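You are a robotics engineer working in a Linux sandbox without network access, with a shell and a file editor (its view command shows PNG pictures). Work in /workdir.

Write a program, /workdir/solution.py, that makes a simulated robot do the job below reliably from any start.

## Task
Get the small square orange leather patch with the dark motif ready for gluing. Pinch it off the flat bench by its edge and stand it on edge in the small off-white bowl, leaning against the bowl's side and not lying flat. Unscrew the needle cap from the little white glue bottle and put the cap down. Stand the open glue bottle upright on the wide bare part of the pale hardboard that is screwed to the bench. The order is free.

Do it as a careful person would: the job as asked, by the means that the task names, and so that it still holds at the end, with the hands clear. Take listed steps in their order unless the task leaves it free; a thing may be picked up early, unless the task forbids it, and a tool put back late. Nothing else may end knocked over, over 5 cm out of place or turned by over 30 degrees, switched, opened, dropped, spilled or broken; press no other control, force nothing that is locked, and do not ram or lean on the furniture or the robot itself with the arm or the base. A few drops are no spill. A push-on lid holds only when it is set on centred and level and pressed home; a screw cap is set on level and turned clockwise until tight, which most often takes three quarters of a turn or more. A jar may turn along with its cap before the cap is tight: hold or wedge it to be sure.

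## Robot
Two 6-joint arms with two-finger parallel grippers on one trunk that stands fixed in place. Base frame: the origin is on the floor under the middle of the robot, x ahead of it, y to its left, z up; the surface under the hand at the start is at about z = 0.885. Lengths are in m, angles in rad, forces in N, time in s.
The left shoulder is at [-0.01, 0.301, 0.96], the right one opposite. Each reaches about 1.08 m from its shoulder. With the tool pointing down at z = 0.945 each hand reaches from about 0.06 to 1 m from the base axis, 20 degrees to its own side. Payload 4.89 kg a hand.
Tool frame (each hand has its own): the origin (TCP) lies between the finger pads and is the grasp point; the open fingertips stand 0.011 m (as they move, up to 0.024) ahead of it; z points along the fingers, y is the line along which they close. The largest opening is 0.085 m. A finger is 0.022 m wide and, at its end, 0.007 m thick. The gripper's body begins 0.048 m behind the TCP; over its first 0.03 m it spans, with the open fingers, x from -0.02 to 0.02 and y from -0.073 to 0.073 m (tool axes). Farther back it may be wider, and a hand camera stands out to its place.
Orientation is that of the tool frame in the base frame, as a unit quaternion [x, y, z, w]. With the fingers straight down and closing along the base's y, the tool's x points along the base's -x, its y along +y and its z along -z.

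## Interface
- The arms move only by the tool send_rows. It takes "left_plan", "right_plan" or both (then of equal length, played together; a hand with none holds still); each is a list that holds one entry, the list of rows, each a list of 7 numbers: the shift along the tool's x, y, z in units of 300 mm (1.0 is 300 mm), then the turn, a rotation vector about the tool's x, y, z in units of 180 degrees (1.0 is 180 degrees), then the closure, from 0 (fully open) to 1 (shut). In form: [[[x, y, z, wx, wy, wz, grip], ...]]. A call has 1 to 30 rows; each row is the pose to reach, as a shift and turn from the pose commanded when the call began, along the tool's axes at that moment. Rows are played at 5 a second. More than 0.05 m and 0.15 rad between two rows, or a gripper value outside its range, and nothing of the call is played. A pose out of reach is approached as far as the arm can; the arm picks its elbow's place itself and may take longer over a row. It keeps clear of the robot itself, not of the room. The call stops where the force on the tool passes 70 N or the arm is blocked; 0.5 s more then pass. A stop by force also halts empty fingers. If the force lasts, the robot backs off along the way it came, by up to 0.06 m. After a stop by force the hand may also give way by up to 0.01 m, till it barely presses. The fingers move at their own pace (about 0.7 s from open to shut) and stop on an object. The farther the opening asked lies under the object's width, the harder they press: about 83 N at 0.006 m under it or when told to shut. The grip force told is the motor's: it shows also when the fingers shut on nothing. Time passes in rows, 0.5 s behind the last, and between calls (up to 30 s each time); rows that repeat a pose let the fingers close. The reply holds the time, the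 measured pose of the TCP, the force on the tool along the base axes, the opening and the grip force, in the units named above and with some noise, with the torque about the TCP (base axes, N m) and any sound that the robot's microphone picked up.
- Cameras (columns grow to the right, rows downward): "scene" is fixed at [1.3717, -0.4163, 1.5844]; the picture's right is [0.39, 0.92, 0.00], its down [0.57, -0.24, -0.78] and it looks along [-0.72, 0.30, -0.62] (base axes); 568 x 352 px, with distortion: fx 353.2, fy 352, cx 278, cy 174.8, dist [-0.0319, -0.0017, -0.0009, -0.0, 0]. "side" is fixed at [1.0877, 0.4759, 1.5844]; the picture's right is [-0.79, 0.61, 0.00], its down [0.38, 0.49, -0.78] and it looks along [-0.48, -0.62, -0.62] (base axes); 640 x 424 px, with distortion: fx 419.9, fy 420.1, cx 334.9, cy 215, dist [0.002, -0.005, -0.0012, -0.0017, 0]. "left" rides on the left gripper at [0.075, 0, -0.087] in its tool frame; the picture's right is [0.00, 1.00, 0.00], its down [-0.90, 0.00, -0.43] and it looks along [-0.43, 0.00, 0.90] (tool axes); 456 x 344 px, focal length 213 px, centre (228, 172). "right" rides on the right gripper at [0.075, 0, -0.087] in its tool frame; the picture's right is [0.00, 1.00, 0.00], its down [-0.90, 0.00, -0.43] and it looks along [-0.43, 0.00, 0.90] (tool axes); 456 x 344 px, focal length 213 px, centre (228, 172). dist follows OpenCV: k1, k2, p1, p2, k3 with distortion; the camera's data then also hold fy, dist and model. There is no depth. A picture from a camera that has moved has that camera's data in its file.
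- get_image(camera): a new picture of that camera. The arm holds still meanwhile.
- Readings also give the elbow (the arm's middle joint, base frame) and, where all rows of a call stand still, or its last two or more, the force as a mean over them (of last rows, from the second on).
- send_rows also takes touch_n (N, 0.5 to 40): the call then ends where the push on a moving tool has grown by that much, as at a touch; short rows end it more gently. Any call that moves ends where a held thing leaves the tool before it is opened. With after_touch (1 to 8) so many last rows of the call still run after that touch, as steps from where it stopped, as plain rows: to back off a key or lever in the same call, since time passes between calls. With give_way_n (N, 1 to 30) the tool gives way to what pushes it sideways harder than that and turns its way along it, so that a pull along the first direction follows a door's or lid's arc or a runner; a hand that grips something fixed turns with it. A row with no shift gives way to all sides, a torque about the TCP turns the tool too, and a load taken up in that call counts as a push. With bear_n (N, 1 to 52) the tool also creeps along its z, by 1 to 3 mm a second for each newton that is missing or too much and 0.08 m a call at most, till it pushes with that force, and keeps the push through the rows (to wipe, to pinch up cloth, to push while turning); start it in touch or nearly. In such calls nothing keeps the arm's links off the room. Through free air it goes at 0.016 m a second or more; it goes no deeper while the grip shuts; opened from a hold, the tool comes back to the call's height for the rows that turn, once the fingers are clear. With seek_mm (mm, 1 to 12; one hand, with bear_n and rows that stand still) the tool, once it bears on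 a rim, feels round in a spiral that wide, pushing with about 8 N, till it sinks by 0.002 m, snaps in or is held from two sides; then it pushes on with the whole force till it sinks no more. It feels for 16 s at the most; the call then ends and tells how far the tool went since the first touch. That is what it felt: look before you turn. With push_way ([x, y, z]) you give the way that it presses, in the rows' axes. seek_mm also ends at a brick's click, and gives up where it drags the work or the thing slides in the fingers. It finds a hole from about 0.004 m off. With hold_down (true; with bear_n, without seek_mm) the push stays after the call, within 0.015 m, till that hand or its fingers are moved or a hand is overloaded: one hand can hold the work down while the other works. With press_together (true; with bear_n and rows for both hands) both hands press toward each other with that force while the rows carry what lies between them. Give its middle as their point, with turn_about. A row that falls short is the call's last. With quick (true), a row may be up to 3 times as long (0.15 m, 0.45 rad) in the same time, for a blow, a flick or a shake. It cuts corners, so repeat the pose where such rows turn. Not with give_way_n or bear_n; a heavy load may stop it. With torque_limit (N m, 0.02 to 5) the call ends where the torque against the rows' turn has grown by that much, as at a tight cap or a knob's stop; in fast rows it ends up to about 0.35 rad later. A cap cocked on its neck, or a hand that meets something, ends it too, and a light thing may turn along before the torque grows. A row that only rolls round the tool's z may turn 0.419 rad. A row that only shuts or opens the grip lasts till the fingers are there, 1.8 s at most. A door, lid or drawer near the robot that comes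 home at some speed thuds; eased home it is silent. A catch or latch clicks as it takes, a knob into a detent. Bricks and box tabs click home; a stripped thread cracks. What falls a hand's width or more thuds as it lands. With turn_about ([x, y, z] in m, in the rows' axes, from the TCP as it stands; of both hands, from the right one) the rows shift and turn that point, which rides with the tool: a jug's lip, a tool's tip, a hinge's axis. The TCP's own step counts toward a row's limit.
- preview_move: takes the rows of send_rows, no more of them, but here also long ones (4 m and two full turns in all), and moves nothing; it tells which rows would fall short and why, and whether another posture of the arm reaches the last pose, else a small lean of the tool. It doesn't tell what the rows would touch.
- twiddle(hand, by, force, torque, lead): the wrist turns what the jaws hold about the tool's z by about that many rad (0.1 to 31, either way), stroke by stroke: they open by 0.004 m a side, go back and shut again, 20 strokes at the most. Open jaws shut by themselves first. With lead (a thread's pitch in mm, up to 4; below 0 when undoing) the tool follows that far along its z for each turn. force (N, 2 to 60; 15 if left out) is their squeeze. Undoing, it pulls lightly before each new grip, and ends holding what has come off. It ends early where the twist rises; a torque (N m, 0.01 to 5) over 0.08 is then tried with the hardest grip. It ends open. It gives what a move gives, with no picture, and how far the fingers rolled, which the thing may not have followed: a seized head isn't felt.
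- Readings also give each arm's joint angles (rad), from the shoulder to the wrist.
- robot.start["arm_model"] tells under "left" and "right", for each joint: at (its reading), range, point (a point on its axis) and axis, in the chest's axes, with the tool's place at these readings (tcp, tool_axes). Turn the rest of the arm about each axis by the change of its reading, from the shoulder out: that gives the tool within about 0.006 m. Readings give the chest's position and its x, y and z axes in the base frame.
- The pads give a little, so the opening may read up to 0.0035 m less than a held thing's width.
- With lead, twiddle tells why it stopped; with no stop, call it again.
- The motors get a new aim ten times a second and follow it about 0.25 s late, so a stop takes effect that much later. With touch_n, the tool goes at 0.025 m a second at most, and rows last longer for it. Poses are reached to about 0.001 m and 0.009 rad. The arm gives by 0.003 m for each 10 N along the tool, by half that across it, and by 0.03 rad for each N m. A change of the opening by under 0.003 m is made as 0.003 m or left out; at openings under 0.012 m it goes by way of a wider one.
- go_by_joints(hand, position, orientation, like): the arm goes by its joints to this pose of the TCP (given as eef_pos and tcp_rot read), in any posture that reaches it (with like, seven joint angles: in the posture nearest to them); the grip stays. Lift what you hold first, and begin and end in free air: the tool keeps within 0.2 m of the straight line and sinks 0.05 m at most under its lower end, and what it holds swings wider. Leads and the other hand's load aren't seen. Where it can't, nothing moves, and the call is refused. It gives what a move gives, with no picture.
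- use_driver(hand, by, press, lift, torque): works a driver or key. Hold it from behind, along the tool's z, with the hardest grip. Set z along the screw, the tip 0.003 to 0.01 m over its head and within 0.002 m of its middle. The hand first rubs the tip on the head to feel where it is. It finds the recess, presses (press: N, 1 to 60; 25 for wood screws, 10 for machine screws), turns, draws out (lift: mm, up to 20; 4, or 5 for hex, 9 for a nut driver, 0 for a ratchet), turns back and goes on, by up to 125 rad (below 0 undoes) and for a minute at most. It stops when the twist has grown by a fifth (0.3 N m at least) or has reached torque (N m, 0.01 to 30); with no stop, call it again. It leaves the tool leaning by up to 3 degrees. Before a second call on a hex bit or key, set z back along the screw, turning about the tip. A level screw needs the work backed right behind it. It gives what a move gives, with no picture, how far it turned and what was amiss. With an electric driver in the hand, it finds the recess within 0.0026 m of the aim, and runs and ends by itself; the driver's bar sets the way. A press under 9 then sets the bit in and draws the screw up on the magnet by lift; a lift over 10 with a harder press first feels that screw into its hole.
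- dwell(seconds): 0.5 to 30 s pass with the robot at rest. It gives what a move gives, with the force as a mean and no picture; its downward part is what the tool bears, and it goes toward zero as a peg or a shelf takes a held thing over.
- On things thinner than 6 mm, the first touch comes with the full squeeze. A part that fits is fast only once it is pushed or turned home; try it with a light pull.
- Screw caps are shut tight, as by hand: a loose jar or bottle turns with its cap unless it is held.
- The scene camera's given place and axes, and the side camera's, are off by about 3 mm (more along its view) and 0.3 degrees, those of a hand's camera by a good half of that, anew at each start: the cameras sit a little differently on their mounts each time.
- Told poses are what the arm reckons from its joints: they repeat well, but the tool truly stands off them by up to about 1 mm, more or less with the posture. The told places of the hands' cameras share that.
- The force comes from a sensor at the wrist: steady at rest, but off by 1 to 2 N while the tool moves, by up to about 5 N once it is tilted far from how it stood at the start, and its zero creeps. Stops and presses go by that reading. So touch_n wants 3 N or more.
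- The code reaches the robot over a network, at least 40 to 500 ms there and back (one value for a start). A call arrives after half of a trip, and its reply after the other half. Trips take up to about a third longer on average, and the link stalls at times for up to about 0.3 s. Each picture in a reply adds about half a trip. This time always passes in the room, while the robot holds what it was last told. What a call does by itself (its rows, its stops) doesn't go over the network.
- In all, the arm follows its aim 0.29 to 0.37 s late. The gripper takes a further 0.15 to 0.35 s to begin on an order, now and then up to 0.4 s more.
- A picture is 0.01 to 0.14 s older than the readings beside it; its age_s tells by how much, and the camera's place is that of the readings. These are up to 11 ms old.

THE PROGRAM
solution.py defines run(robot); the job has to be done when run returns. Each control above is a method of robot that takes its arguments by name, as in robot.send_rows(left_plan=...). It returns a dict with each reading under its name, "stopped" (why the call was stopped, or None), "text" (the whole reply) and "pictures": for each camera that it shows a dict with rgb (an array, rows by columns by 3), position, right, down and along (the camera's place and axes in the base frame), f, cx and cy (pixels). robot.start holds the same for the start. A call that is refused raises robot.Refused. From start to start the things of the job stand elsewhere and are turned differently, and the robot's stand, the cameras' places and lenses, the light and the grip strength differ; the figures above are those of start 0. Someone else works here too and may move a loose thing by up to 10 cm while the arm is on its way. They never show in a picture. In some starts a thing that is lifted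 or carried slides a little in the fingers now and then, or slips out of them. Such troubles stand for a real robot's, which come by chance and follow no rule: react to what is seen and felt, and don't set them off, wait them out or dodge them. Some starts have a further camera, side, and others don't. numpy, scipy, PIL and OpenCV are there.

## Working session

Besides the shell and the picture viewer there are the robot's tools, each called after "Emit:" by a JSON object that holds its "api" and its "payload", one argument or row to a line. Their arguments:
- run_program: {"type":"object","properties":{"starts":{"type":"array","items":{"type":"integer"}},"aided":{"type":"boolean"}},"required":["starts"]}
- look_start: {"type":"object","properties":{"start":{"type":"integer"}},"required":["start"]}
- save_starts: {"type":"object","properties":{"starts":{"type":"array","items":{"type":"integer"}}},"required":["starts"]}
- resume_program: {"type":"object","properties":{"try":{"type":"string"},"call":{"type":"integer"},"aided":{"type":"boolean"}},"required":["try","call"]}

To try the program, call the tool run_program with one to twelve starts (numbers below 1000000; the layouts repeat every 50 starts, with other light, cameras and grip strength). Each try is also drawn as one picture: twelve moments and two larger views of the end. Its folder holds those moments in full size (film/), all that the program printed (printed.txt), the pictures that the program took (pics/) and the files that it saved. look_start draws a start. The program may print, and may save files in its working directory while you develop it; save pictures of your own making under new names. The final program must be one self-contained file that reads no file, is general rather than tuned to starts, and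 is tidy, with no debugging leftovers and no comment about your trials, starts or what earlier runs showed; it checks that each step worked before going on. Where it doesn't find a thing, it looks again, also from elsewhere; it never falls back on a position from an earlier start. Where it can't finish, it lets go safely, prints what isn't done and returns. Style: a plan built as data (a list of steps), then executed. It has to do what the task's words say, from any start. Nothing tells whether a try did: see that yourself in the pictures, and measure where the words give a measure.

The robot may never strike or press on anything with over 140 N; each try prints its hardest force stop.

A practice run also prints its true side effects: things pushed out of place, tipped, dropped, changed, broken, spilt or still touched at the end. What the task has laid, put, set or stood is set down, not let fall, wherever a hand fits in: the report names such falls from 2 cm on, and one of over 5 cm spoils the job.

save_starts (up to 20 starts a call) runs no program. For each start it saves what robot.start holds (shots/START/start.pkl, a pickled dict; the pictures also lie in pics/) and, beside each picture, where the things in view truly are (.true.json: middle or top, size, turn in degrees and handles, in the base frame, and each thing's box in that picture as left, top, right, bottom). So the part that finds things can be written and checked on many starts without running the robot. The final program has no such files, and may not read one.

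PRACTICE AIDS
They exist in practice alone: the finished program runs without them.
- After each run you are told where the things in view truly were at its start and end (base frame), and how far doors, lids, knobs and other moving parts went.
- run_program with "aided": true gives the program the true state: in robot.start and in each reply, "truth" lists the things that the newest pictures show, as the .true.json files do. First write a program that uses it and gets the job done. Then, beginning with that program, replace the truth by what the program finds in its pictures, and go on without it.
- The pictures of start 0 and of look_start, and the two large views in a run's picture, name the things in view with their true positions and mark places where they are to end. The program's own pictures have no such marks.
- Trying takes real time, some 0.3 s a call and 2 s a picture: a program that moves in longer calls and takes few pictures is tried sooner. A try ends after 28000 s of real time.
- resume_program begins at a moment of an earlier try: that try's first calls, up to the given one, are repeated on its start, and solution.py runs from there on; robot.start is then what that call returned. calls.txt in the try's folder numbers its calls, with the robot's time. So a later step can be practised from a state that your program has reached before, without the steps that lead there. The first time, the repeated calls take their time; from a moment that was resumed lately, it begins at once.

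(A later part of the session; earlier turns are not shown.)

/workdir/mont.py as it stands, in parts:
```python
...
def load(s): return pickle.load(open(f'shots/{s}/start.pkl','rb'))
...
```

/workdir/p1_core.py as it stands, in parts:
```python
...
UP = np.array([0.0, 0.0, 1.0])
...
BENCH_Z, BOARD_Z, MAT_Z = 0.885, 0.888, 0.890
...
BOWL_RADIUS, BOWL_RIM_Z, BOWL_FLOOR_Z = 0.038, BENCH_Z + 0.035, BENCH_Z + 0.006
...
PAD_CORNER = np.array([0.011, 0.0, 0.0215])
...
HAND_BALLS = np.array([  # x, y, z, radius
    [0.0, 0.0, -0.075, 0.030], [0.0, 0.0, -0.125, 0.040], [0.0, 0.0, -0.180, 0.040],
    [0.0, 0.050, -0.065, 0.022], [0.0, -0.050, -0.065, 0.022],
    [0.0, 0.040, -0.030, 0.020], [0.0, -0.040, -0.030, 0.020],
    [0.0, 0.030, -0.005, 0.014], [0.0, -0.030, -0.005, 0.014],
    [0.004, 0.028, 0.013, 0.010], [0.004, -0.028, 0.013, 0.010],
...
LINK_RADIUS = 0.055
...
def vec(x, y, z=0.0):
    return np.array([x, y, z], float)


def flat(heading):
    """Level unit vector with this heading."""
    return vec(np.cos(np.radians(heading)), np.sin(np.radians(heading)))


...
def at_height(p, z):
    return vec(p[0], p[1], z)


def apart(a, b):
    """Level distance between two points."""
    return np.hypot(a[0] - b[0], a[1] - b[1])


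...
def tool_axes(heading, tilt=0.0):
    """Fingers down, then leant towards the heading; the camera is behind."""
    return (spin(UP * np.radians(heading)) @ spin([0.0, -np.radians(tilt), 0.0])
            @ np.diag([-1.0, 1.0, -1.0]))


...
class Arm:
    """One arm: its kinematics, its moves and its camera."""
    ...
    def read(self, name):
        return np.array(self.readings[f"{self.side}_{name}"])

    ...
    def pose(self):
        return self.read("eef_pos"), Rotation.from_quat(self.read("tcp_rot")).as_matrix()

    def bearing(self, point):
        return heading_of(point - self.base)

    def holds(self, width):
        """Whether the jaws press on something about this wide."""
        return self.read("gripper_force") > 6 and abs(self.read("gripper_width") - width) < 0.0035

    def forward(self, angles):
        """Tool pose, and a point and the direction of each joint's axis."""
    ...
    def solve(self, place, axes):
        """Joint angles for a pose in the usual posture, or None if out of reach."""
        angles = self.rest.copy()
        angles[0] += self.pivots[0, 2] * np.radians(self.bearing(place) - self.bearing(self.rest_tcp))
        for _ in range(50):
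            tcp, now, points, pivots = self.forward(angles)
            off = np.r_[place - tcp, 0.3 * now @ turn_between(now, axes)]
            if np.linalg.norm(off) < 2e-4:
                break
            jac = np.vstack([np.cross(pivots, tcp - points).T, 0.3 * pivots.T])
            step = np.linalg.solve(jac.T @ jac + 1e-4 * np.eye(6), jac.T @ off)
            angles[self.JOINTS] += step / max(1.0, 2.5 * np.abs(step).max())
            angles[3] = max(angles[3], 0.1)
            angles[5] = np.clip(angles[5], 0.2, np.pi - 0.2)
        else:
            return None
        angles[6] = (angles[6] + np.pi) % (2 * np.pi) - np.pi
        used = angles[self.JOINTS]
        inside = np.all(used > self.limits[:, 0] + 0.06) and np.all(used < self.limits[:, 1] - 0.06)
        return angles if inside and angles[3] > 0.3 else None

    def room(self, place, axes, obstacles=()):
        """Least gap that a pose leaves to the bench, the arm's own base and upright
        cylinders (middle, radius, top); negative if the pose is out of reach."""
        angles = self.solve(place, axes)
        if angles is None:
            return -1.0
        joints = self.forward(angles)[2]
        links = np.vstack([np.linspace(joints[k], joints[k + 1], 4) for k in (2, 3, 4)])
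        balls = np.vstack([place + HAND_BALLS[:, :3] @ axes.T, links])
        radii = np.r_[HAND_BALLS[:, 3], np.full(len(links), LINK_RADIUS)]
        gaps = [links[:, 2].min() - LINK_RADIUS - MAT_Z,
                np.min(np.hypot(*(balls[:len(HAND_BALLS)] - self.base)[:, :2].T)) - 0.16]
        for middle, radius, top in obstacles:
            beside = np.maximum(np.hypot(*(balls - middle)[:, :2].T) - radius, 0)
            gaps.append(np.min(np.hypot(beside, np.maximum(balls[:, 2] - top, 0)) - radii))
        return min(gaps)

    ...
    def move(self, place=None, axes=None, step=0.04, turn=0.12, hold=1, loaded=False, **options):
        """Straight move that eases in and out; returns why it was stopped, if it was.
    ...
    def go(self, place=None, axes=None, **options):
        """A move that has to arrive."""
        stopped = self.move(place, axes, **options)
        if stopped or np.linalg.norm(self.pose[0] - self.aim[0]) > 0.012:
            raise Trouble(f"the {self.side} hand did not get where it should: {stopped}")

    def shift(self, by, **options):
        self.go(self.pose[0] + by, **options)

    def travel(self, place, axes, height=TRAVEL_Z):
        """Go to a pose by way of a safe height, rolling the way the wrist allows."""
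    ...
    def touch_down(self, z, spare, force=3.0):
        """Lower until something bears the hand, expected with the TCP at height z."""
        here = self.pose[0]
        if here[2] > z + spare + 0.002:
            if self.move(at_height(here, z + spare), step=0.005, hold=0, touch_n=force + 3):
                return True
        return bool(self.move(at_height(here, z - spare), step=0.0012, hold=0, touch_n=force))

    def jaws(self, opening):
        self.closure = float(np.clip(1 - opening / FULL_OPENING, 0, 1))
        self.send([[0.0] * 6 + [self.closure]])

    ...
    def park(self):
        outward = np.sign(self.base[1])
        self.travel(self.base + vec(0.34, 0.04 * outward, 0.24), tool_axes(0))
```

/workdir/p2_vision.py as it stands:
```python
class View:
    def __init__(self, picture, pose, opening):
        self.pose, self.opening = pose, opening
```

View /workdir/v/a.png

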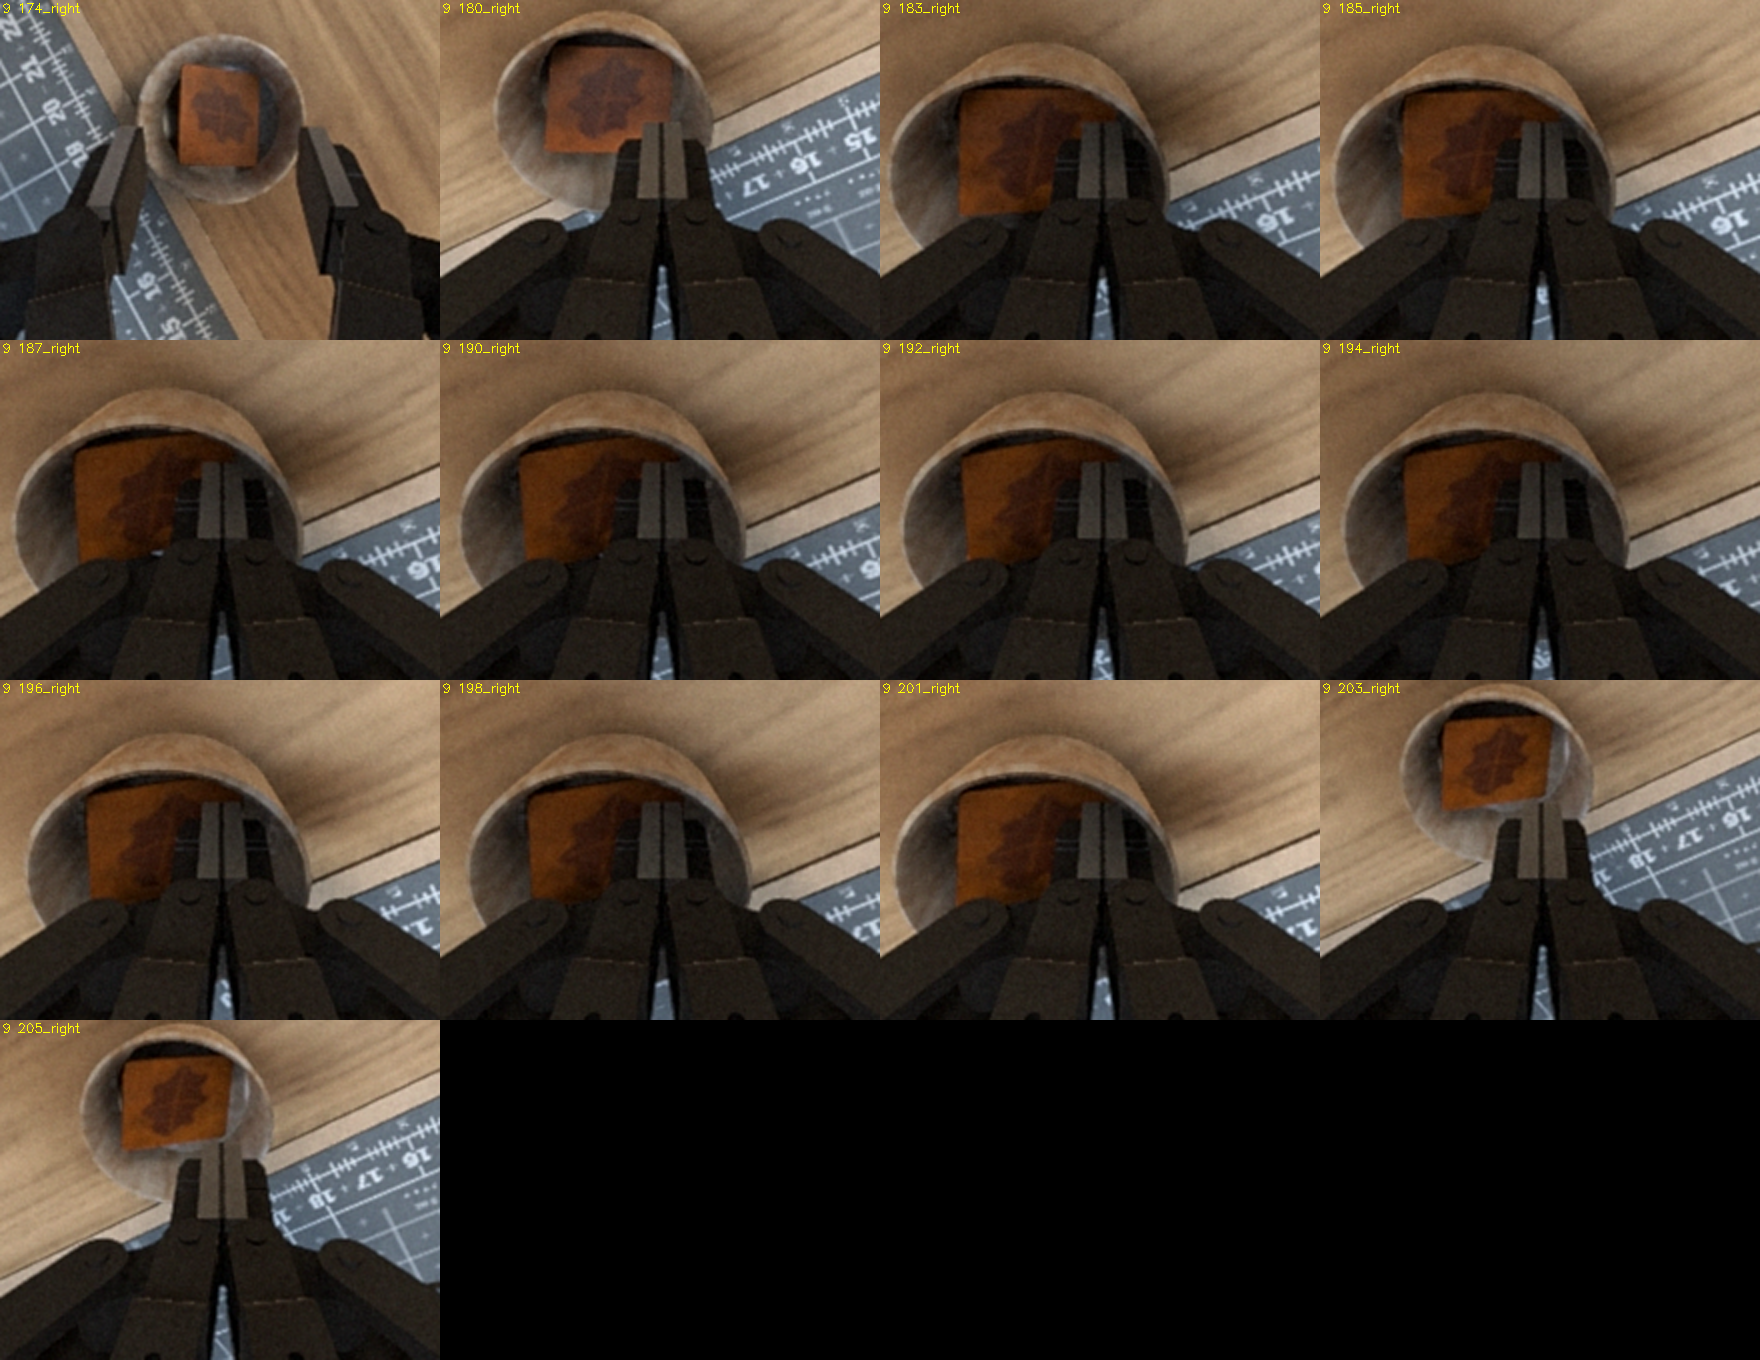

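```bash
cd /workdir
sed -n 104,124p runs/016_start10/calls.txt | tr '\n' ';'; cat > e8.py <<'E'
def run(robot):
    rd=dict(robot.start);rd.update(robot.dwell(seconds=.5));a=Arm(robot,'right',rd);a.closure=1-.05/.085
    print(a.pose[0],a.read('joint angles'),a.read('elbow'),a.read('contact_force'))
    for k in range(6):
        s=a.move(at_height(a.pose[0],max(.912,a.pose[0][2]-.012)),step=.005,hold=0,touch_n=7)
        print(a.pose[0],a.read('contact_force'),a.read('moment'),s)
    print(np.round(a.forward(a.read('joint angles'))[2],3))
E
cat p1_core.py p2_vision.py e8.py > solution.py
```

```text
104 200.2 s send_rows;105 200.3 s get_image;106 201.6 s send_rows;107 204.6 s send_rows;108 205.9 s send_rows;109 206.1 s get_image;110 208.3 s send_rows;111 209.9 s send_rows;112 211.0 s send_rows;113 211.2 s get_image;114 212.8 s send_rows;115 215.4 s send_rows;116 215.5 s get_image;117 216.8 s send_rows;118 218.2 s send_rows;119 219.6 s send_rows;120 222.5 s send_rows;121 223.9 s send_rows;122 224.0 s get_image;123 225.3 s send_rows;124 228.3 s send_rows;
```

Emit:
{"api": "resume_program", "payload": {
  "try": "016_start10",
  "call": 122,
  "aided": true
}}

```text
start 10: the program ran to its end; ended at 235 s after 7 calls; force stops 0; side effects: none; picture: runs/019_start10/film.png
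truly, at the start (base frame, m): square leather patch middle [0.443, -0.194, 0.886], turned 176.0 degrees; dye dish middle [0.457, -0.451, 0.903], turned -62.0 degrees; glue bottle middle [0.988, 0.141, 0.923], turned -90.0 degrees; bare hardboard top [0.76, -0.375, 0.888], turned -90.0 degrees; lever punch ram middle [0.76, -0.625, 1.066], slid to -0.0 (shut 0.0, open 0.036); rosette tooling stamp middle [0.725, -0.506, 0.893], turned -90.0 degrees; camouflage wallet blank middle [0.778, -0.104, 0.892], turned -104.0 degrees; lever punch lever middle [0.788, -0.679, 1.221], turned to -0.0 degrees (shut 0.0, open 90.0); leather pocket strip middle [0.753, 0.084, 0.89], turned -86.0 degrees; leather pocket strip middle [0.756, 0.075, 0.892], turned -90.0 degrees; leather pocket strip middle [0.765, 0.063, 0.894], turned -98.0 degrees; rounded leather panel middle [0.746, 0.242, 0.896], turned -85.0 degrees; leather pocket strip middle [0.767, 0.062, 0.895], turned -98.0 degrees
truly, at the end (base frame, m): square leather patch middle [0.443, -0.194, 0.886], turned 176.0 degrees; dye dish middle [0.457, -0.451, 0.903], turned -62.0 degrees; glue bottle middle [0.69, -0.344, 0.921], turned -129.0 degrees; bare hardboard top [0.76, -0.375, 0.888], turned -90.0 degrees; camouflage wallet blank middle [0.778, -0.104, 0.892], turned -104.0 degrees; needle cap middle [0.768, -0.341, 0.908], turned -126.0 degrees; leather pocket strip middle [0.765, 0.063, 0.894], turned -98.0 degrees; leather pocket strip middle [0.767, 0.062, 0.895], turned -98.0 degrees; leather pocket strip middle [0.756, 0.075, 0.892], turned -90.0 degrees; leather pocket strip middle [0.753, 0.084, 0.89], turned -86.0 degrees; rosette tooling stamp middle [0.725, -0.506, 0.893], turned -90.0 degrees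; grid mat middle [0.829, 0.05, 0.889], turned -90.0 degrees
truly, parts that move: lever punch ram slides from 0 (shut) to 36 (open) mm: -0 at the start, -0 to -0 on the way, -0 at the end; lever punch lever turns from 0 (shut) to 90 (open) degrees: -0 at the start, -0 to -0 on the way, -0 at the end; sanding drum turns from 0 (shut) to 360 (open) degrees: 0 at the start, 0 to 0 on the way, 0 at the end; gauge lift key slides from 0 (shut) to 16 (open) mm: -0 at the start, -0 to -0 on the way, -0 at the end
[ 0.4672 -0.1762  0.9624] [ 0.255  0.019  0.     2.03   2.047  1.573 -0.414] [ 0.0662 -0.411   1.385 ] [-1.1  0.6  0.3]
[ 0.4676 -0.176   0.9502] [-0.8  0.2  0.3] [-0.02 -0.1   0.03] None
[ 0.4672 -0.176   0.938 ] [-0.2  0.7 -0.5] [-0.11 -0.01  0.01] None
[ 0.4676 -0.1762  0.9259] [ 0.  -0.2 -0.9] [ 0.02 -0.01  0.01] None
[ 0.4672 -0.1764  0.9142] [-0.6 -0.5  0.3] [ 0.07 -0.09  0.02] None
[ 0.4672 -0.176   0.912 ] [0.1 0.  0. ] [0.01 0.02 0.02] None
[ 0.4672 -0.176   0.9121] [ 0.3  0.3 -0.3] [-0.04  0.06  0.02] None
[[ 0.06  -0.42   0.96 ]
 [ 0.025 -0.287  0.96 ]
 [ 0.095 -0.404  1.383]
 [ 0.403 -0.323  1.155]
 [ 0.371 -0.201  1.155]
 [ 0.467 -0.176  1.054]]
```

Emit:
{"api": "resume_program", "payload": {
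  "try": "016_start10",
  "call": 126,
  "aided": true
}}

```text
start 10: the program ran to its end; ended at 240 s after 7 calls; force stops 0; side effects: none; picture: runs/020_start10/film.png
truly, at the start (base frame, m): square leather patch middle [0.443, -0.194, 0.886], turned 176.0 degrees; dye dish middle [0.457, -0.451, 0.903], turned -62.0 degrees; glue bottle middle [0.988, 0.141, 0.923], turned -90.0 degrees; bare hardboard top [0.76, -0.375, 0.888], turned -90.0 degrees; lever punch ram middle [0.76, -0.625, 1.066], slid to -0.0 (shut 0.0, open 0.036); rosette tooling stamp middle [0.725, -0.506, 0.893], turned -90.0 degrees; camouflage wallet blank middle [0.778, -0.104, 0.892], turned -104.0 degrees; lever punch lever middle [0.788, -0.679, 1.221], turned to -0.0 degrees (shut 0.0, open 90.0); leather pocket strip middle [0.753, 0.084, 0.89], turned -86.0 degrees; leather pocket strip middle [0.756, 0.075, 0.892], turned -90.0 degrees; leather pocket strip middle [0.765, 0.063, 0.894], turned -98.0 degrees; rounded leather panel middle [0.746, 0.242, 0.896], turned -85.0 degrees; leather pocket strip middle [0.767, 0.062, 0.895], turned -98.0 degrees
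truly, at the end (base frame, m): square leather patch middle [0.443, -0.194, 0.886], turned 176.0 degrees; dye dish middle [0.457, -0.451, 0.903], turned -62.0 degrees; glue bottle middle [0.69, -0.344, 0.921], turned -129.0 degrees; bare hardboard top [0.76, -0.375, 0.888], turned -90.0 degrees; needle cap middle [0.768, -0.341, 0.908], turned -126.0 degrees; camouflage wallet blank middle [0.778, -0.104, 0.892], turned -104.0 degrees; rosette tooling stamp middle [0.725, -0.506, 0.893], turned -90.0 degrees; leather pocket strip middle [0.765, 0.063, 0.894], turned -98.0 degrees; leather pocket strip middle [0.767, 0.062, 0.895], turned -98.0 degrees; leather pocket strip middle [0.756, 0.075, 0.892], turned -90.0 degrees; leather pocket strip middle [0.753, 0.084, 0.89], turned -86.0 degrees
truly, parts that move: lever punch ram slides from 0 (shut) to 36 (open) mm: -0 at the start, -0 to -0 on the way, -0 at the end; lever punch lever turns from 0 (shut) to 90 (open) degrees: -0 at the start, -0 to -0 on the way, -0 at the end
[ 0.4228 -0.2102  0.9487] [-0.131 -0.271  0.     2.742  3.087  1.047 -0.625] [-0.0508 -0.398   1.37  ] [ 0.8  1.6 -0.2]
[ 0.4228 -0.2101  0.9366] [-0.4  1.9  0.3] [-0.22 -0.02 -0.21] None
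[ 0.4227 -0.2102  0.9242] [0.  1.9 0.1] [-0.22  0.01 -0.18] None
[ 0.4227 -0.2102  0.9242] [0.1 1.6 0.1] [-0.2   0.02 -0.15] None
[ 0.4227 -0.2102  0.9242] [0.5 1.8 0.4] [-0.24  0.09 -0.15] None
[ 0.4227 -0.2102  0.9242] [0.2 2.1 0.2] [-0.24  0.06 -0.18] None
[ 0.4227 -0.2102  0.9242] [0.1 1.8 0. ] [-0.21  0.01 -0.17] None
[[ 0.06  -0.42   0.96 ]
 [ 0.078 -0.283  0.96 ]
 [ 0.002 -0.405  1.381]
 [ 0.189 -0.43   1.038]
 [ 0.206 -0.304  1.037]
 [ 0.343 -0.272  1.024]]
```

```bash
cd /workdir
python3 - <<'E'
s=open('p1_core.py').read()
s=s.replace("return angles if inside and angles[3] > 0.3 else None","return angles if inside and 0.3 < angles[3] < 2.6 else None")
s=s.replace("""        gaps = [links[:, 2].min() - LINK_RADIUS - MAT_Z,
                np.min(np.hypot(*(balls[:len(HAND_BALLS)] - self.base)[:, :2].T)) - 0.16]
        for middle, radius, top in obstacles:""","""        gaps = [links[:, 2].min() - LINK_RADIUS - MAT_Z]
        shoulders = [(self.base, 0.11, 1.5), (self.base * vec(1, -1, 1), 0.22, 1.5)]
        for middle, radius, top in [*shoulders, *obstacles]:""")
s=s.replace("the bench, the arm's own base and upright","the bench, the shoulders and upright")
open('p1_core.py','w').write(s)
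E
cat > e9.py <<'E'
def run(robot):
    rd=dict(robot.start);L=Arm(robot,'left',rd);R=Arm(robot,'right',rd);T={};N='square leather patch'
    def tr(a):
        for t in robot.get_image(camera=a.side)['truth']:T[t['name']]=t
        return T[N]
    for t in rd['truth']:T[t['name']]=t
    C=lambda n:np.array(T[n]['centre'])
    R.travel(vec(.37,-.2,1.28),tool_axes(0));tr(R);L.park();P0=C(N);cur=R
    def frame(u,lean):
        l=np.radians(lean);f=-UP*np.cos(l)+u*np.sin(l);n=u*np.cos(l)+UP*np.sin(l);return np.c_[f,np.cross(n,f),n]
    for al,b,lean,gap in TRIALS:
      o=f'{al} {b} {lean} {gap}|'
      try:
        tr(cur);P=at_height(C(N),BENCH_Z);D=C('dye dish');best=[]
        if T[N]['tilt']>8 or apart(P,D)<.05:print('stuck',T[N]['tilt']);break
        for a in (R,L):
            for hd in (T[N]['yaw']+42,T[N]['yaw']+222,-T[N]['yaw']*0+T[N]['yaw']+42)[:2]:
                A=tool_axes(hd+180,-al);c=P-flat(hd)*b/1e3-A@(PAD_CORNER*[-1,1,1])
                if a.room(at_height(D,.95),tool_axes(a.bearing(D)+60,20))<0 and a.room(at_height(D,.95),tool_axes(a.bearing(D)-60,20))<0:continue
                s=min(a.room(c,A,[(D,.038,.92)]),a.room(c+UP*.1,A),.02)
                if s>0:best.append((s+(.004 if a is cur else 0)-.002*abs(a.solve(c,A)[6]),hd,a,c,A))
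        if not best:print('no grasp');break
        _,hd,a,c,A=max(best,key=lambda b:b[0])
        if a is not cur:cur.park();cur=a
        a.jaws(.05);a.travel(c+UP*.008,A,.99);tr(a)
        if apart(P,C(N))>.003:print('moved');continue
        a.touch_down(c[2],.005,4);a.move(a.pose[0]-UP*.001);a.jaws(.039)
        o+=f" {a.side[0]} {a.read('gripper_width')*1e3:.1f} {a.read('gripper_force'):.0f}N"
        F=A.T@frame(flat(hd),90);mid=A.T@(P+UP*.001-a.pose[0])
        a.shift(UP*.03,step=.01);t=tr(a)
        if not a.holds(.042):print(o,'missed');continue
        o+=f" up:{np.round(1e3*F.T@(A.T@(C(N)-a.pose[0])-mid)).astype(int)} t{t['tilt']}"
        opts=[]
        for h in range(0,360,20):
            A=frame(flat(h),lean)@F.T;q=a.solve(at_height(D,.95),A)
            if q is not None and a.room(at_height(D,.95),A)>.01 and a.room(at_height(D,1.),A)>.01:opts.append((abs(q[6]-a.read('joint angles')[6]),h))
        h=min(opts)[1];u=flat(h);W=frame(u,lean);A=W@F.T
        pose=lambda along,z:at_height(D,z)-u*along-W[:,0]*.0243-A@mid
        a.travel(pose(.014,.935),A,.99);t=tr(a)
        dev=F.T@(a.pose[1].T@(C(N)-a.pose[0])-mid);o+=f" over:{np.round(1e3*dev).astype(int)} t{t['tilt']}"
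        if not a.holds(.042):print(o,'lost');continue
        mid=mid+F@(dev*[1,1,0]);D=C('dye dish');p=pose(.014,BOWL_FLOOR_Z);a.go(at_height(p,a.pose[0][2]))
        a.touch_down(p[2],.005);z=a.pose[0][2];o+=f" floor {1e3*(z-p[2]):.1f}"
        if gap<3:
            a.go(at_height(pose(.024,0),z+.0015),step=.002);a.go(at_height(pose(.024-gap/1e3,0),z+.0005),step=.002)
        else:a.go(at_height(pose(.021-gap/1e3,0),z+.0007),step=.002)
        t=tr(a);o+=f" in t{t['tilt']} a{-1e3*(C(N)-C('dye dish'))@u:.0f}"
        a.jaws(.046);a.shift(-A[:,2]*.04,step=.006);robot.dwell(seconds=3);t=tr(a)
        print(o,f"=> t{t['tilt']} a{-1e3*(C(N)-C('dye dish'))@u:.0f} bowl {1e3*apart(D,C('dye dish')):.0f}")
        if t['tilt']<45:break
        W=frame(u,90-t['tilt']);A2=np.c_[W[:,2],-W[:,1],W[:,0]];A2[:,1]=np.cross(A2[:,2],A2[:,0]);a.jaws(.052)
        p=C(N)-W[:,0]*(.0243-.011+.0215);a.go(p-W[:,0]*.03,A2);a.go(p,step=.006);a.jaws(.039);a.shift(UP*.05,step=.01)
        if not a.holds(.042):print('retake failed',tr(a)['tilt']);continue
        h2=a.bearing(P0)+180+40*np.random.randn();W2=frame(flat(h2),40);A3=W2@W.T@A2
        p=at_height(P0,BENCH_Z+.002)+flat(h2)*.024-W2[:,0]*(.0486-.011+.0215)
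        a.travel(p,A3,1.02);a.jaws(.05);a.shift(UP*.08)
      except Trouble as e:
        print(o,'TROUBLE',str(e)[35:90]);cur.jaws(.05);cur.move(cur.pose[0]+UP*.08)
E
(cat p1_core.py p2_vision.py; echo "TRIALS=[(55,12,12,1.5),(55,12,15,1.5),(55,12,9,1.5),(55,12,15,4),(55,12,18,6),(55,12,22,9)]"; cat e9.py) > solution.py
```

```text
(no output)
```

Emit:
{"api": "run_program", "payload": {
  "starts": [9,5,14,8],
  "aided": true
}}

```text
start 9: the program ran to its end; ended at 7 s after 4 calls; force stops 0; side effects: none; picture: runs/021_start9/film.png
truly, at the start (base frame, m): square leather patch middle [0.326, 0.018, 0.886], turned -162.0 degrees; dye dish middle [0.492, -0.055, 0.903], turned 171.0 degrees; glue bottle middle [0.938, 0.191, 0.923], turned -90.0 degrees; bare hardboard top [0.71, -0.325, 0.888], turned -90.0 degrees; lever punch ram middle [0.71, -0.575, 1.066], slid to -0.0 (shut 0.0, open 0.036); rosette tooling stamp middle [0.675, -0.456, 0.893], turned -90.0 degrees; lever punch lever middle [0.738, -0.629, 1.221], turned to -0.0 degrees (shut 0.0, open 90.0); camouflage wallet blank middle [0.728, -0.054, 0.892], turned -104.0 degrees; sandpaper piece middle [0.855, -0.412, 0.888], its own corners [[0.827, -0.404, 0.888], [0.849, -0.443, 0.888], [0.883, -0.418, 0.888], [0.861, -0.382, 0.888]], 100% lying open; rounded leather panel middle [0.696, 0.292, 0.896], turned -85.0 degrees; rounded leather panel middle [0.68, 0.313, 0.891], turned -89.0 degrees; rounded leather panel middle [0.686, 0.306, 0.893], turned -86.0 degrees; sandpaper strip middle [0.925, -0.296, 0.894], its own corners [[0.883, -0.289, 0.888], [0.862, -0.307, 0.888], [0.982, -0.329, 0.888], [0.958, -0.282, 0.888]], 77% lying open; rounded leather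 panel middle [0.697, 0.297, 0.894], turned -83.0 degrees; leather pocket strip middle [0.703, 0.134, 0.89], turned -86.0 degrees; leather pocket strip middle [0.706, 0.125, 0.892], turned -90.0 degrees
truly, at the end (base frame, m): square leather patch middle [0.326, 0.018, 0.886], turned -162.0 degrees; dye dish middle [0.492, -0.055, 0.903], turned 171.0 degrees; glue bottle middle [0.938, 0.191, 0.923], turned -90.0 degrees; bare hardboard top [0.71, -0.325, 0.888], turned -90.0 degrees; rotary tool middle [0.676, 0.447, 0.9], turned -6.0 degrees; rounded leather panel middle [0.68, 0.313, 0.891], turned -89.0 degrees; rounded leather panel middle [0.686, 0.306, 0.893], turned -86.0 degrees
truly, parts that move: lever punch ram slides from 0 (shut) to 36 (open) mm: -0 at the start, -0 to -0 on the way, -0 at the end; lever punch lever turns from 0 (shut) to 90 (open) degrees: -0 at the start, -0 to -0 on the way, -0 at the end
no grasp

start 5: the program ran to its end; ended at 6 s after 4 calls; force stops 0; side effects: none; picture: runs/021_start5/film.png
truly, at the start (base frame, m): square leather patch middle [0.345, -0.091, 0.886], turned 29.0 degrees; dye dish middle [0.456, -0.138, 0.903], turned -60.0 degrees; glue bottle middle [0.938, 0.141, 0.923], turned -90.0 degrees; bare hardboard top [0.71, -0.375, 0.888], turned -90.0 degrees; rounded leather panel middle [0.696, 0.242, 0.896], turned -85.0 degrees; rounded leather panel middle [0.686, 0.256, 0.893], turned -86.0 degrees; rounded leather panel middle [0.68, 0.263, 0.891], turned -89.0 degrees; rounded leather panel middle [0.697, 0.247, 0.894], turned -83.0 degrees; leather pocket strip middle [0.703, 0.084, 0.89], turned -86.0 degrees; leather pocket strip middle [0.706, 0.075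, 0.892], turned -90.0 degrees; leather pocket strip middle [0.715, 0.063, 0.894], turned -98.0 degrees; leather pocket strip middle [0.717, 0.062, 0.895], turned -98.0 degrees; rotary tool switch middle [0.641, 0.401, 0.918], slid to 0.0 (shut 0.0, open 0.007); rotary tool middle [0.676, 0.397, 0.9], turned -6.0 degrees; camouflage wallet blank middle [0.728, -0.104, 0.892], turned -104.0 degrees; grid mat middle [0.779, 0.05, 0.889], turned -90.0 degrees
truly, at the end (base frame, m): square leather patch middle [0.345, -0.091, 0.886], turned 29.0 degrees; dye dish middle [0.456, -0.138, 0.903], turned -60.0 degrees; glue bottle middle [0.938, 0.141, 0.923], turned -90.0 degrees; bare hardboard top [0.71, -0.375, 0.888], turned -90.0 degrees; rotary tool switch middle [0.641, 0.401, 0.918], slid to 0.0 (shut 0.0, open 0.007); rotary tool middle [0.676, 0.397, 0.9], turned -6.0 degrees
truly, parts that move: rotary tool switch slides from 0 (shut) to 7 (open) mm: 0 at the start, 0 to 0 on the way, 0 at the end; sanding drum turns from 0 (shut) to 360 (open) degrees: 0 at the start, 0 to 0 on the way, 0 at the end
no grasp

start 14: the program ran to its end; ended at 6 s after 4 calls; force stops 0; side effects: none; picture: runs/021_start14/film.png
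truly, at the start (base frame, m): square leather patch middle [0.284, 0.02, 0.886], turned -178.0 degrees; dye dish middle [0.277, -0.161, 0.903], turned 32.0 degrees; glue bottle middle [0.888, 0.141, 0.923], turned -90.0 degrees; bare hardboard top [0.66, -0.375, 0.888], turned -90.0 degrees; rounded leather panel middle [0.646, 0.242, 0.896], turned -85.0 degrees; rounded leather panel middle [0.636, 0.256, 0.893], turned -86.0 degrees; rounded leather panel middle [0.63, 0.263, 0.891], turned -89.0 degrees; rounded leather panel middle [0.647, 0.247, 0.894], turned -83.0 degrees; rotary tool switch middle [0.591, 0.401, 0.918], slid to 0.0 (shut 0.0, open 0.007); rotary tool middle [0.626, 0.397, 0.9], turned -6.0 degrees; leather pocket strip middle [0.653, 0.084, 0.89], turned -86.0 degrees; leather pocket strip middle [0.656, 0.075, 0.892], turned -90.0 degrees; leather pocket strip middle [0.667, 0.062, 0.895], turned -98.0 degrees; leather pocket strip middle [0.665, 0.063, 0.894], turned -98.0 degrees; camouflage wallet blank middle [0.678, -0.104, 0.892], turned -104.0 degrees; sanding drum middle [0.726, 0.385, 0.9], turned to 0.0 degrees (shut 0.0, open 360.0)
truly, at the end (base frame, m): square leather patch middle [0.284, 0.02, 0.886], turned -178.0 degrees; dye dish middle [0.277, -0.161, 0.903], turned 32.0 degrees; glue bottle middle [0.888, 0.141, 0.923], turned -90.0 degrees; bare hardboard top [0.66, -0.375, 0.888], turned -90.0 degrees; rotary tool switch middle [0.591, 0.401, 0.918], slid to 0.0 (shut 0.0, open 0.007); rotary tool middle [0.626, 0.397, 0.9], turned -6.0 degrees; rounded leather panel middle [0.63, 0.263, 0.891], turned -89.0 degrees; rounded leather panel middle [0.636, 0.256, 0.893], turned -86.0 degrees; rounded leather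 panel middle [0.647, 0.247, 0.894], turned -83.0 degrees; rounded leather panel middle [0.646, 0.242, 0.896], turned -85.0 degrees; sanding drum middle [0.726, 0.385, 0.9], turned to 0.0 degrees (shut 0.0, open 360.0)
truly, parts that move: rotary tool switch slides from 0 (shut) to 7 (open) mm: 0 at the start, 0 to 0 on the way, 0 at the end; sanding drum turns from 0 (shut) to 360 (open) degrees: 0 at the start, 0 to 0 on the way, 0 at the end
no grasp

start 8: the program ran to its end; ended at 7 s after 4 calls; force stops 0; side effects: none; picture: runs/021_start8/film.png
truly, at the start (base frame, m): square leather patch middle [0.345, -0.076, 0.886], turned -154.0 degrees; dye dish middle [0.383, -0.358, 0.903], turned -18.0 degrees; glue bottle middle [0.938, 0.091, 0.923], turned -90.0 degrees; bare hardboard top [0.71, -0.425, 0.888], turned -90.0 degrees; leather pocket strip middle [0.703, 0.034, 0.89], turned -86.0 degrees; leather pocket strip middle [0.706, 0.025, 0.892], turned -90.0 degrees; leather pocket strip middle [0.715, 0.013, 0.894], turned -98.0 degrees; leather pocket strip middle [0.717, 0.012, 0.895], turned -98.0 degrees; rounded leather panel middle [0.695, 0.192, 0.896], turned -85.0 degrees; rounded leather panel middle [0.686, 0.206, 0.893], turned -86.0 degrees; rounded leather panel middle [0.68, 0.213, 0.891], turned -89.0 degrees; rounded leather panel middle [0.697, 0.197, 0.894], turned -83.0 degrees; camouflage wallet blank middle [0.728, -0.154, 0.892], turned -104.0 degrees; grid mat middle [0.779, 0.0, 0.889], turned -90.0 degrees; rosette tooling stamp middle [0.675, -0.556, 0.893], turned -90.0 degrees; rotary tool middle [0.676, 0.347, 0.9], turned -6.0 degrees
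truly, at the end (base frame, m): square leather patch middle [0.345, -0.076, 0.886], turned -154.0 degrees; dye dish middle [0.383, -0.358, 0.903], turned -18.0 degrees; glue bottle middle [0.938, 0.091, 0.923], turned -90.0 degrees; bare hardboard top [0.71, -0.425, 0.888], turned -90.0 degrees; rotary tool middle [0.676, 0.347, 0.9], turned -6.0 degrees
no grasp
```

```bash
cd /workdir && cat > off.py <<'E'
import pickle,json,numpy as np
exec(open('p1_core.py').read())
class Fake:
    def __init__(s,n): s.start=pickle.load(open(f'shots/{n}/start.pkl','rb'))
def arms(n=0):
    r=Fake(n);rd=dict(r.start);return Arm(r,'left',rd),Arm(r,'right',rd)
def things(n):
    T={}
    for c in('scene','side','left','right'):
        try:
            for t in json.load(open(f'shots/{n}/pics/000_{c}.true.json'))['things']:T[t['name']]=t
        except FileNotFoundError:pass
    return T
E
python3 -c "
from off import *
L,R=arms(9);print(R.limits,R.base)
P=vec(.345,-.076,.885)
for hd in range(0,360,30):
    A=tool_axes(hd+180,-55);c=P-A@(PAD_CORNER*[-1,1,1]);print(hd,[(None if a.solve(c,A) is None else np.round(a.solve(c,A),1).tolist(),round(a.room(c,A),3)) for a in(R,L)])
D=vec(.383,-.358,.95)
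print([R.room(D,tool_axes(R.bearing(D)+x,20)) for x in(0,60,-60)])
"
```

```text
[[-2.96706  2.96706]
 [-1.65806  1.95477]
 [ 0.03491  2.86234]
 [-1.15192  4.76475]
 [-2.96706  2.96706]
 [-3.05433  3.05433]] [ 0.0603 -0.4199  0.96  ]
0 [([1.0, 0.3, 0.0, 2.5, 3.6, 2.3, -2.4], np.float64(-0.021)), ([1.2, 0.5, 0.0, 2.1, 3.1, 2.4, -2.2], np.float64(0.036))]
30 [(None, -1.0), ([1.2, 0.5, 0.0, 1.8, 2.1, 2.5, -1.3], np.float64(0.043))]
60 [(None, -1.0), ([1.1, 0.7, 0.0, 1.4, 1.4, 2.3, -0.7], np.float64(-0.0))]
90 [(None, -1.0), ([1.0, 0.8, 0.0, 1.1, 1.0, 2.0, -0.3], np.float64(0.039))]
120 [([0.1, 0.1, 0.0, 2.3, 1.8, 0.7, 0.9], np.float64(-0.055)), ([0.9, 0.9, 0.0, 0.9, 0.9, 1.7, -0.1], np.float64(0.043))]
150 [([0.2, 0.3, 0.0, 1.9, 1.4, 1.0, 0.5], np.float64(-0.032)), ([0.7, 0.8, 0.0, 1.0, 0.9, 1.4, 0.1], np.float64(0.043))]
180 [([0.4, 0.5, 0.0, 1.7, 1.2, 1.3, 0.2], np.float64(0.032)), ([0.6, 0.7, 0.0, 1.3, 1.1, 1.1, 0.4], np.float64(0.043))]
210 [([0.6, 0.6, 0.0, 1.5, 1.1, 1.5, 0.0], np.float64(0.043)), ([0.5, 0.5, 0.0, 1.7, 1.5, 0.8, 0.7], np.float64(0.032))]
240 [([0.7, 0.6, 0.0, 1.5, 1.1, 1.8, -0.2], np.float64(0.043)), ([0.4, 0.3, 0.0, 2.1, 2.3, 0.6, 1.4], np.float64(-0.031))]
270 [([0.9, 0.5, 0.0, 1.6, 1.3, 2.1, -0.4], np.float64(0.043)), ([0.5, 0.4, 0.0, 2.4, 3.3, 0.7, 2.3], np.float64(-0.013))]
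300 [([1.0, 0.4, 0.0, 1.9, 1.7, 2.4, -0.8], np.float64(-0.007)), ([0.7, 0.4, 0.0, 2.5, 3.8, 1.3, 2.9], np.float64(0.015))]
330 [([1.0, 0.3, 0.0, 2.3, 2.5, 2.5, -1.6], np.float64(-0.047)), ([1.0, 0.5, 0.0, 2.3, 3.7, 1.9, -2.9], np.float64(0.021))]
[-1.0, np.float64(-0.055), np.float64(-0.055)]
```

```bash
cd /workdir && sed -i 's/shoulders = \[(self.base, 0.11, 1.5)/shoulders = [(self.base, 0.11, 1.1)/' p1_core.py && python3 - <<'E'
s=open('e9.py').read()
s=s.replace("if a.room(at_height(D,.95),tool_axes(a.bearing(D)+60,20))<0 and a.room(at_height(D,.95),tool_axes(a.bearing(D)-60,20))<0:continue","if max(a.room(at_height(D,.95),tool_axes(a.bearing(D)+x,20)) for x in(0,90,-90,140,-140))<.01:continue")
open('e9.py','w').write(s)
E
python3 -c "
from off import *
L,R=arms(9)
for n in range(40):
    T=things(n);P=at_height(T['square leather patch']['centre'],.885);D=np.array(T['dye dish']['centre']);o=[]
    for a in(R,L):
        pl=sum(a.room(at_height(D,.95),tool_axes(h,20))>.01 for h in range(0,360,30))
        for hd in(T['square leather patch']['yaw']+42,T['square leather patch']['yaw']+222):
            A=tool_axes(hd+180,-55);c=P-flat(hd)*.012-A@(PAD_CORNER*[-1,1,1]);o.append(max(-9,int(1e3*a.room(c,A,[(D,.038,.92)]))) if pl else -99)
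        o.append('(%d)'%pl)
    print(n,*o,end=' | ' if n%3<2 else '\n')
"; (cat p1_core.py p2_vision.py; echo "TRIALS=[(55,12,12,1.5),(55,12,15,1.5),(55,12,9,1.5),(55,12,15,4),(55,12,18,6),(55,12,22,9)]"; cat e9.py) > solution.py
```

```text
0 20 42 (8) 35 -9 (3) | 1 -9 37 (11) 15 36 (11) | 2 42 42 (11) 42 26 (12)
3 42 42 (9) 20 42 (1) | 4 12 42 (11) -9 42 (11) | 5 -9 40 (12) -9 40 (12)
6 -9 -9 (11) 42 -9 (11) | 7 -9 42 (8) 42 42 (2) | 8 42 -9 (9) 42 -9 (5)
9 42 -9 (11) 42 42 (11) | 10 42 -9 (11) 42 -9 (3) | 11 -9 42 (11) 22 42 (12)
12 42 -9 (9) 42 15 (4) | 13 42 -9 (11) 42 -9 (10) | 14 42 -9 (9) 42 37 (9)
15 42 42 (7) 29 42 (2) | 16 -9 42 (9) -9 42 (8) | 17 42 -9 (12) 42 42 (5)
18 -9 42 (8) -99 -99 (0) | 19 42 42 (8) -9 -9 (4) | 20 40 0 (12) 34 -9 (12)
21 42 -9 (7) 42 19 (1) | 22 11 42 (9) 42 42 (4) | 23 33 42 (8) -99 -99 (0)
24 42 42 (9) -9 19 (9) | 25 42 19 (12) 29 19 (12) | 26 42 42 (8) 26 42 (4)
27 42 -9 (12) 42 20 (5) | 28 -9 42 (11) 5 42 (7) | 29 42 -2 (7) 42 42 (5)
30 -9 7 (11) 42 7 (12) | 31 18 42 (8) -9 42 (4) | 32 42 -9 (8) -99 -99 (0)
33 42 20 (11) 42 42 (12) | 34 42 -9 (11) 42 -9 (12) | 35 31 42 (11) 31 26 (12)
36 38 42 (9) 25 -9 (4) | 37 42 42 (8) 42 30 (2) | 38 42 -9 (11) 25 -9 (10)
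39 42 42 (12) 42 -9 (12) | 
```

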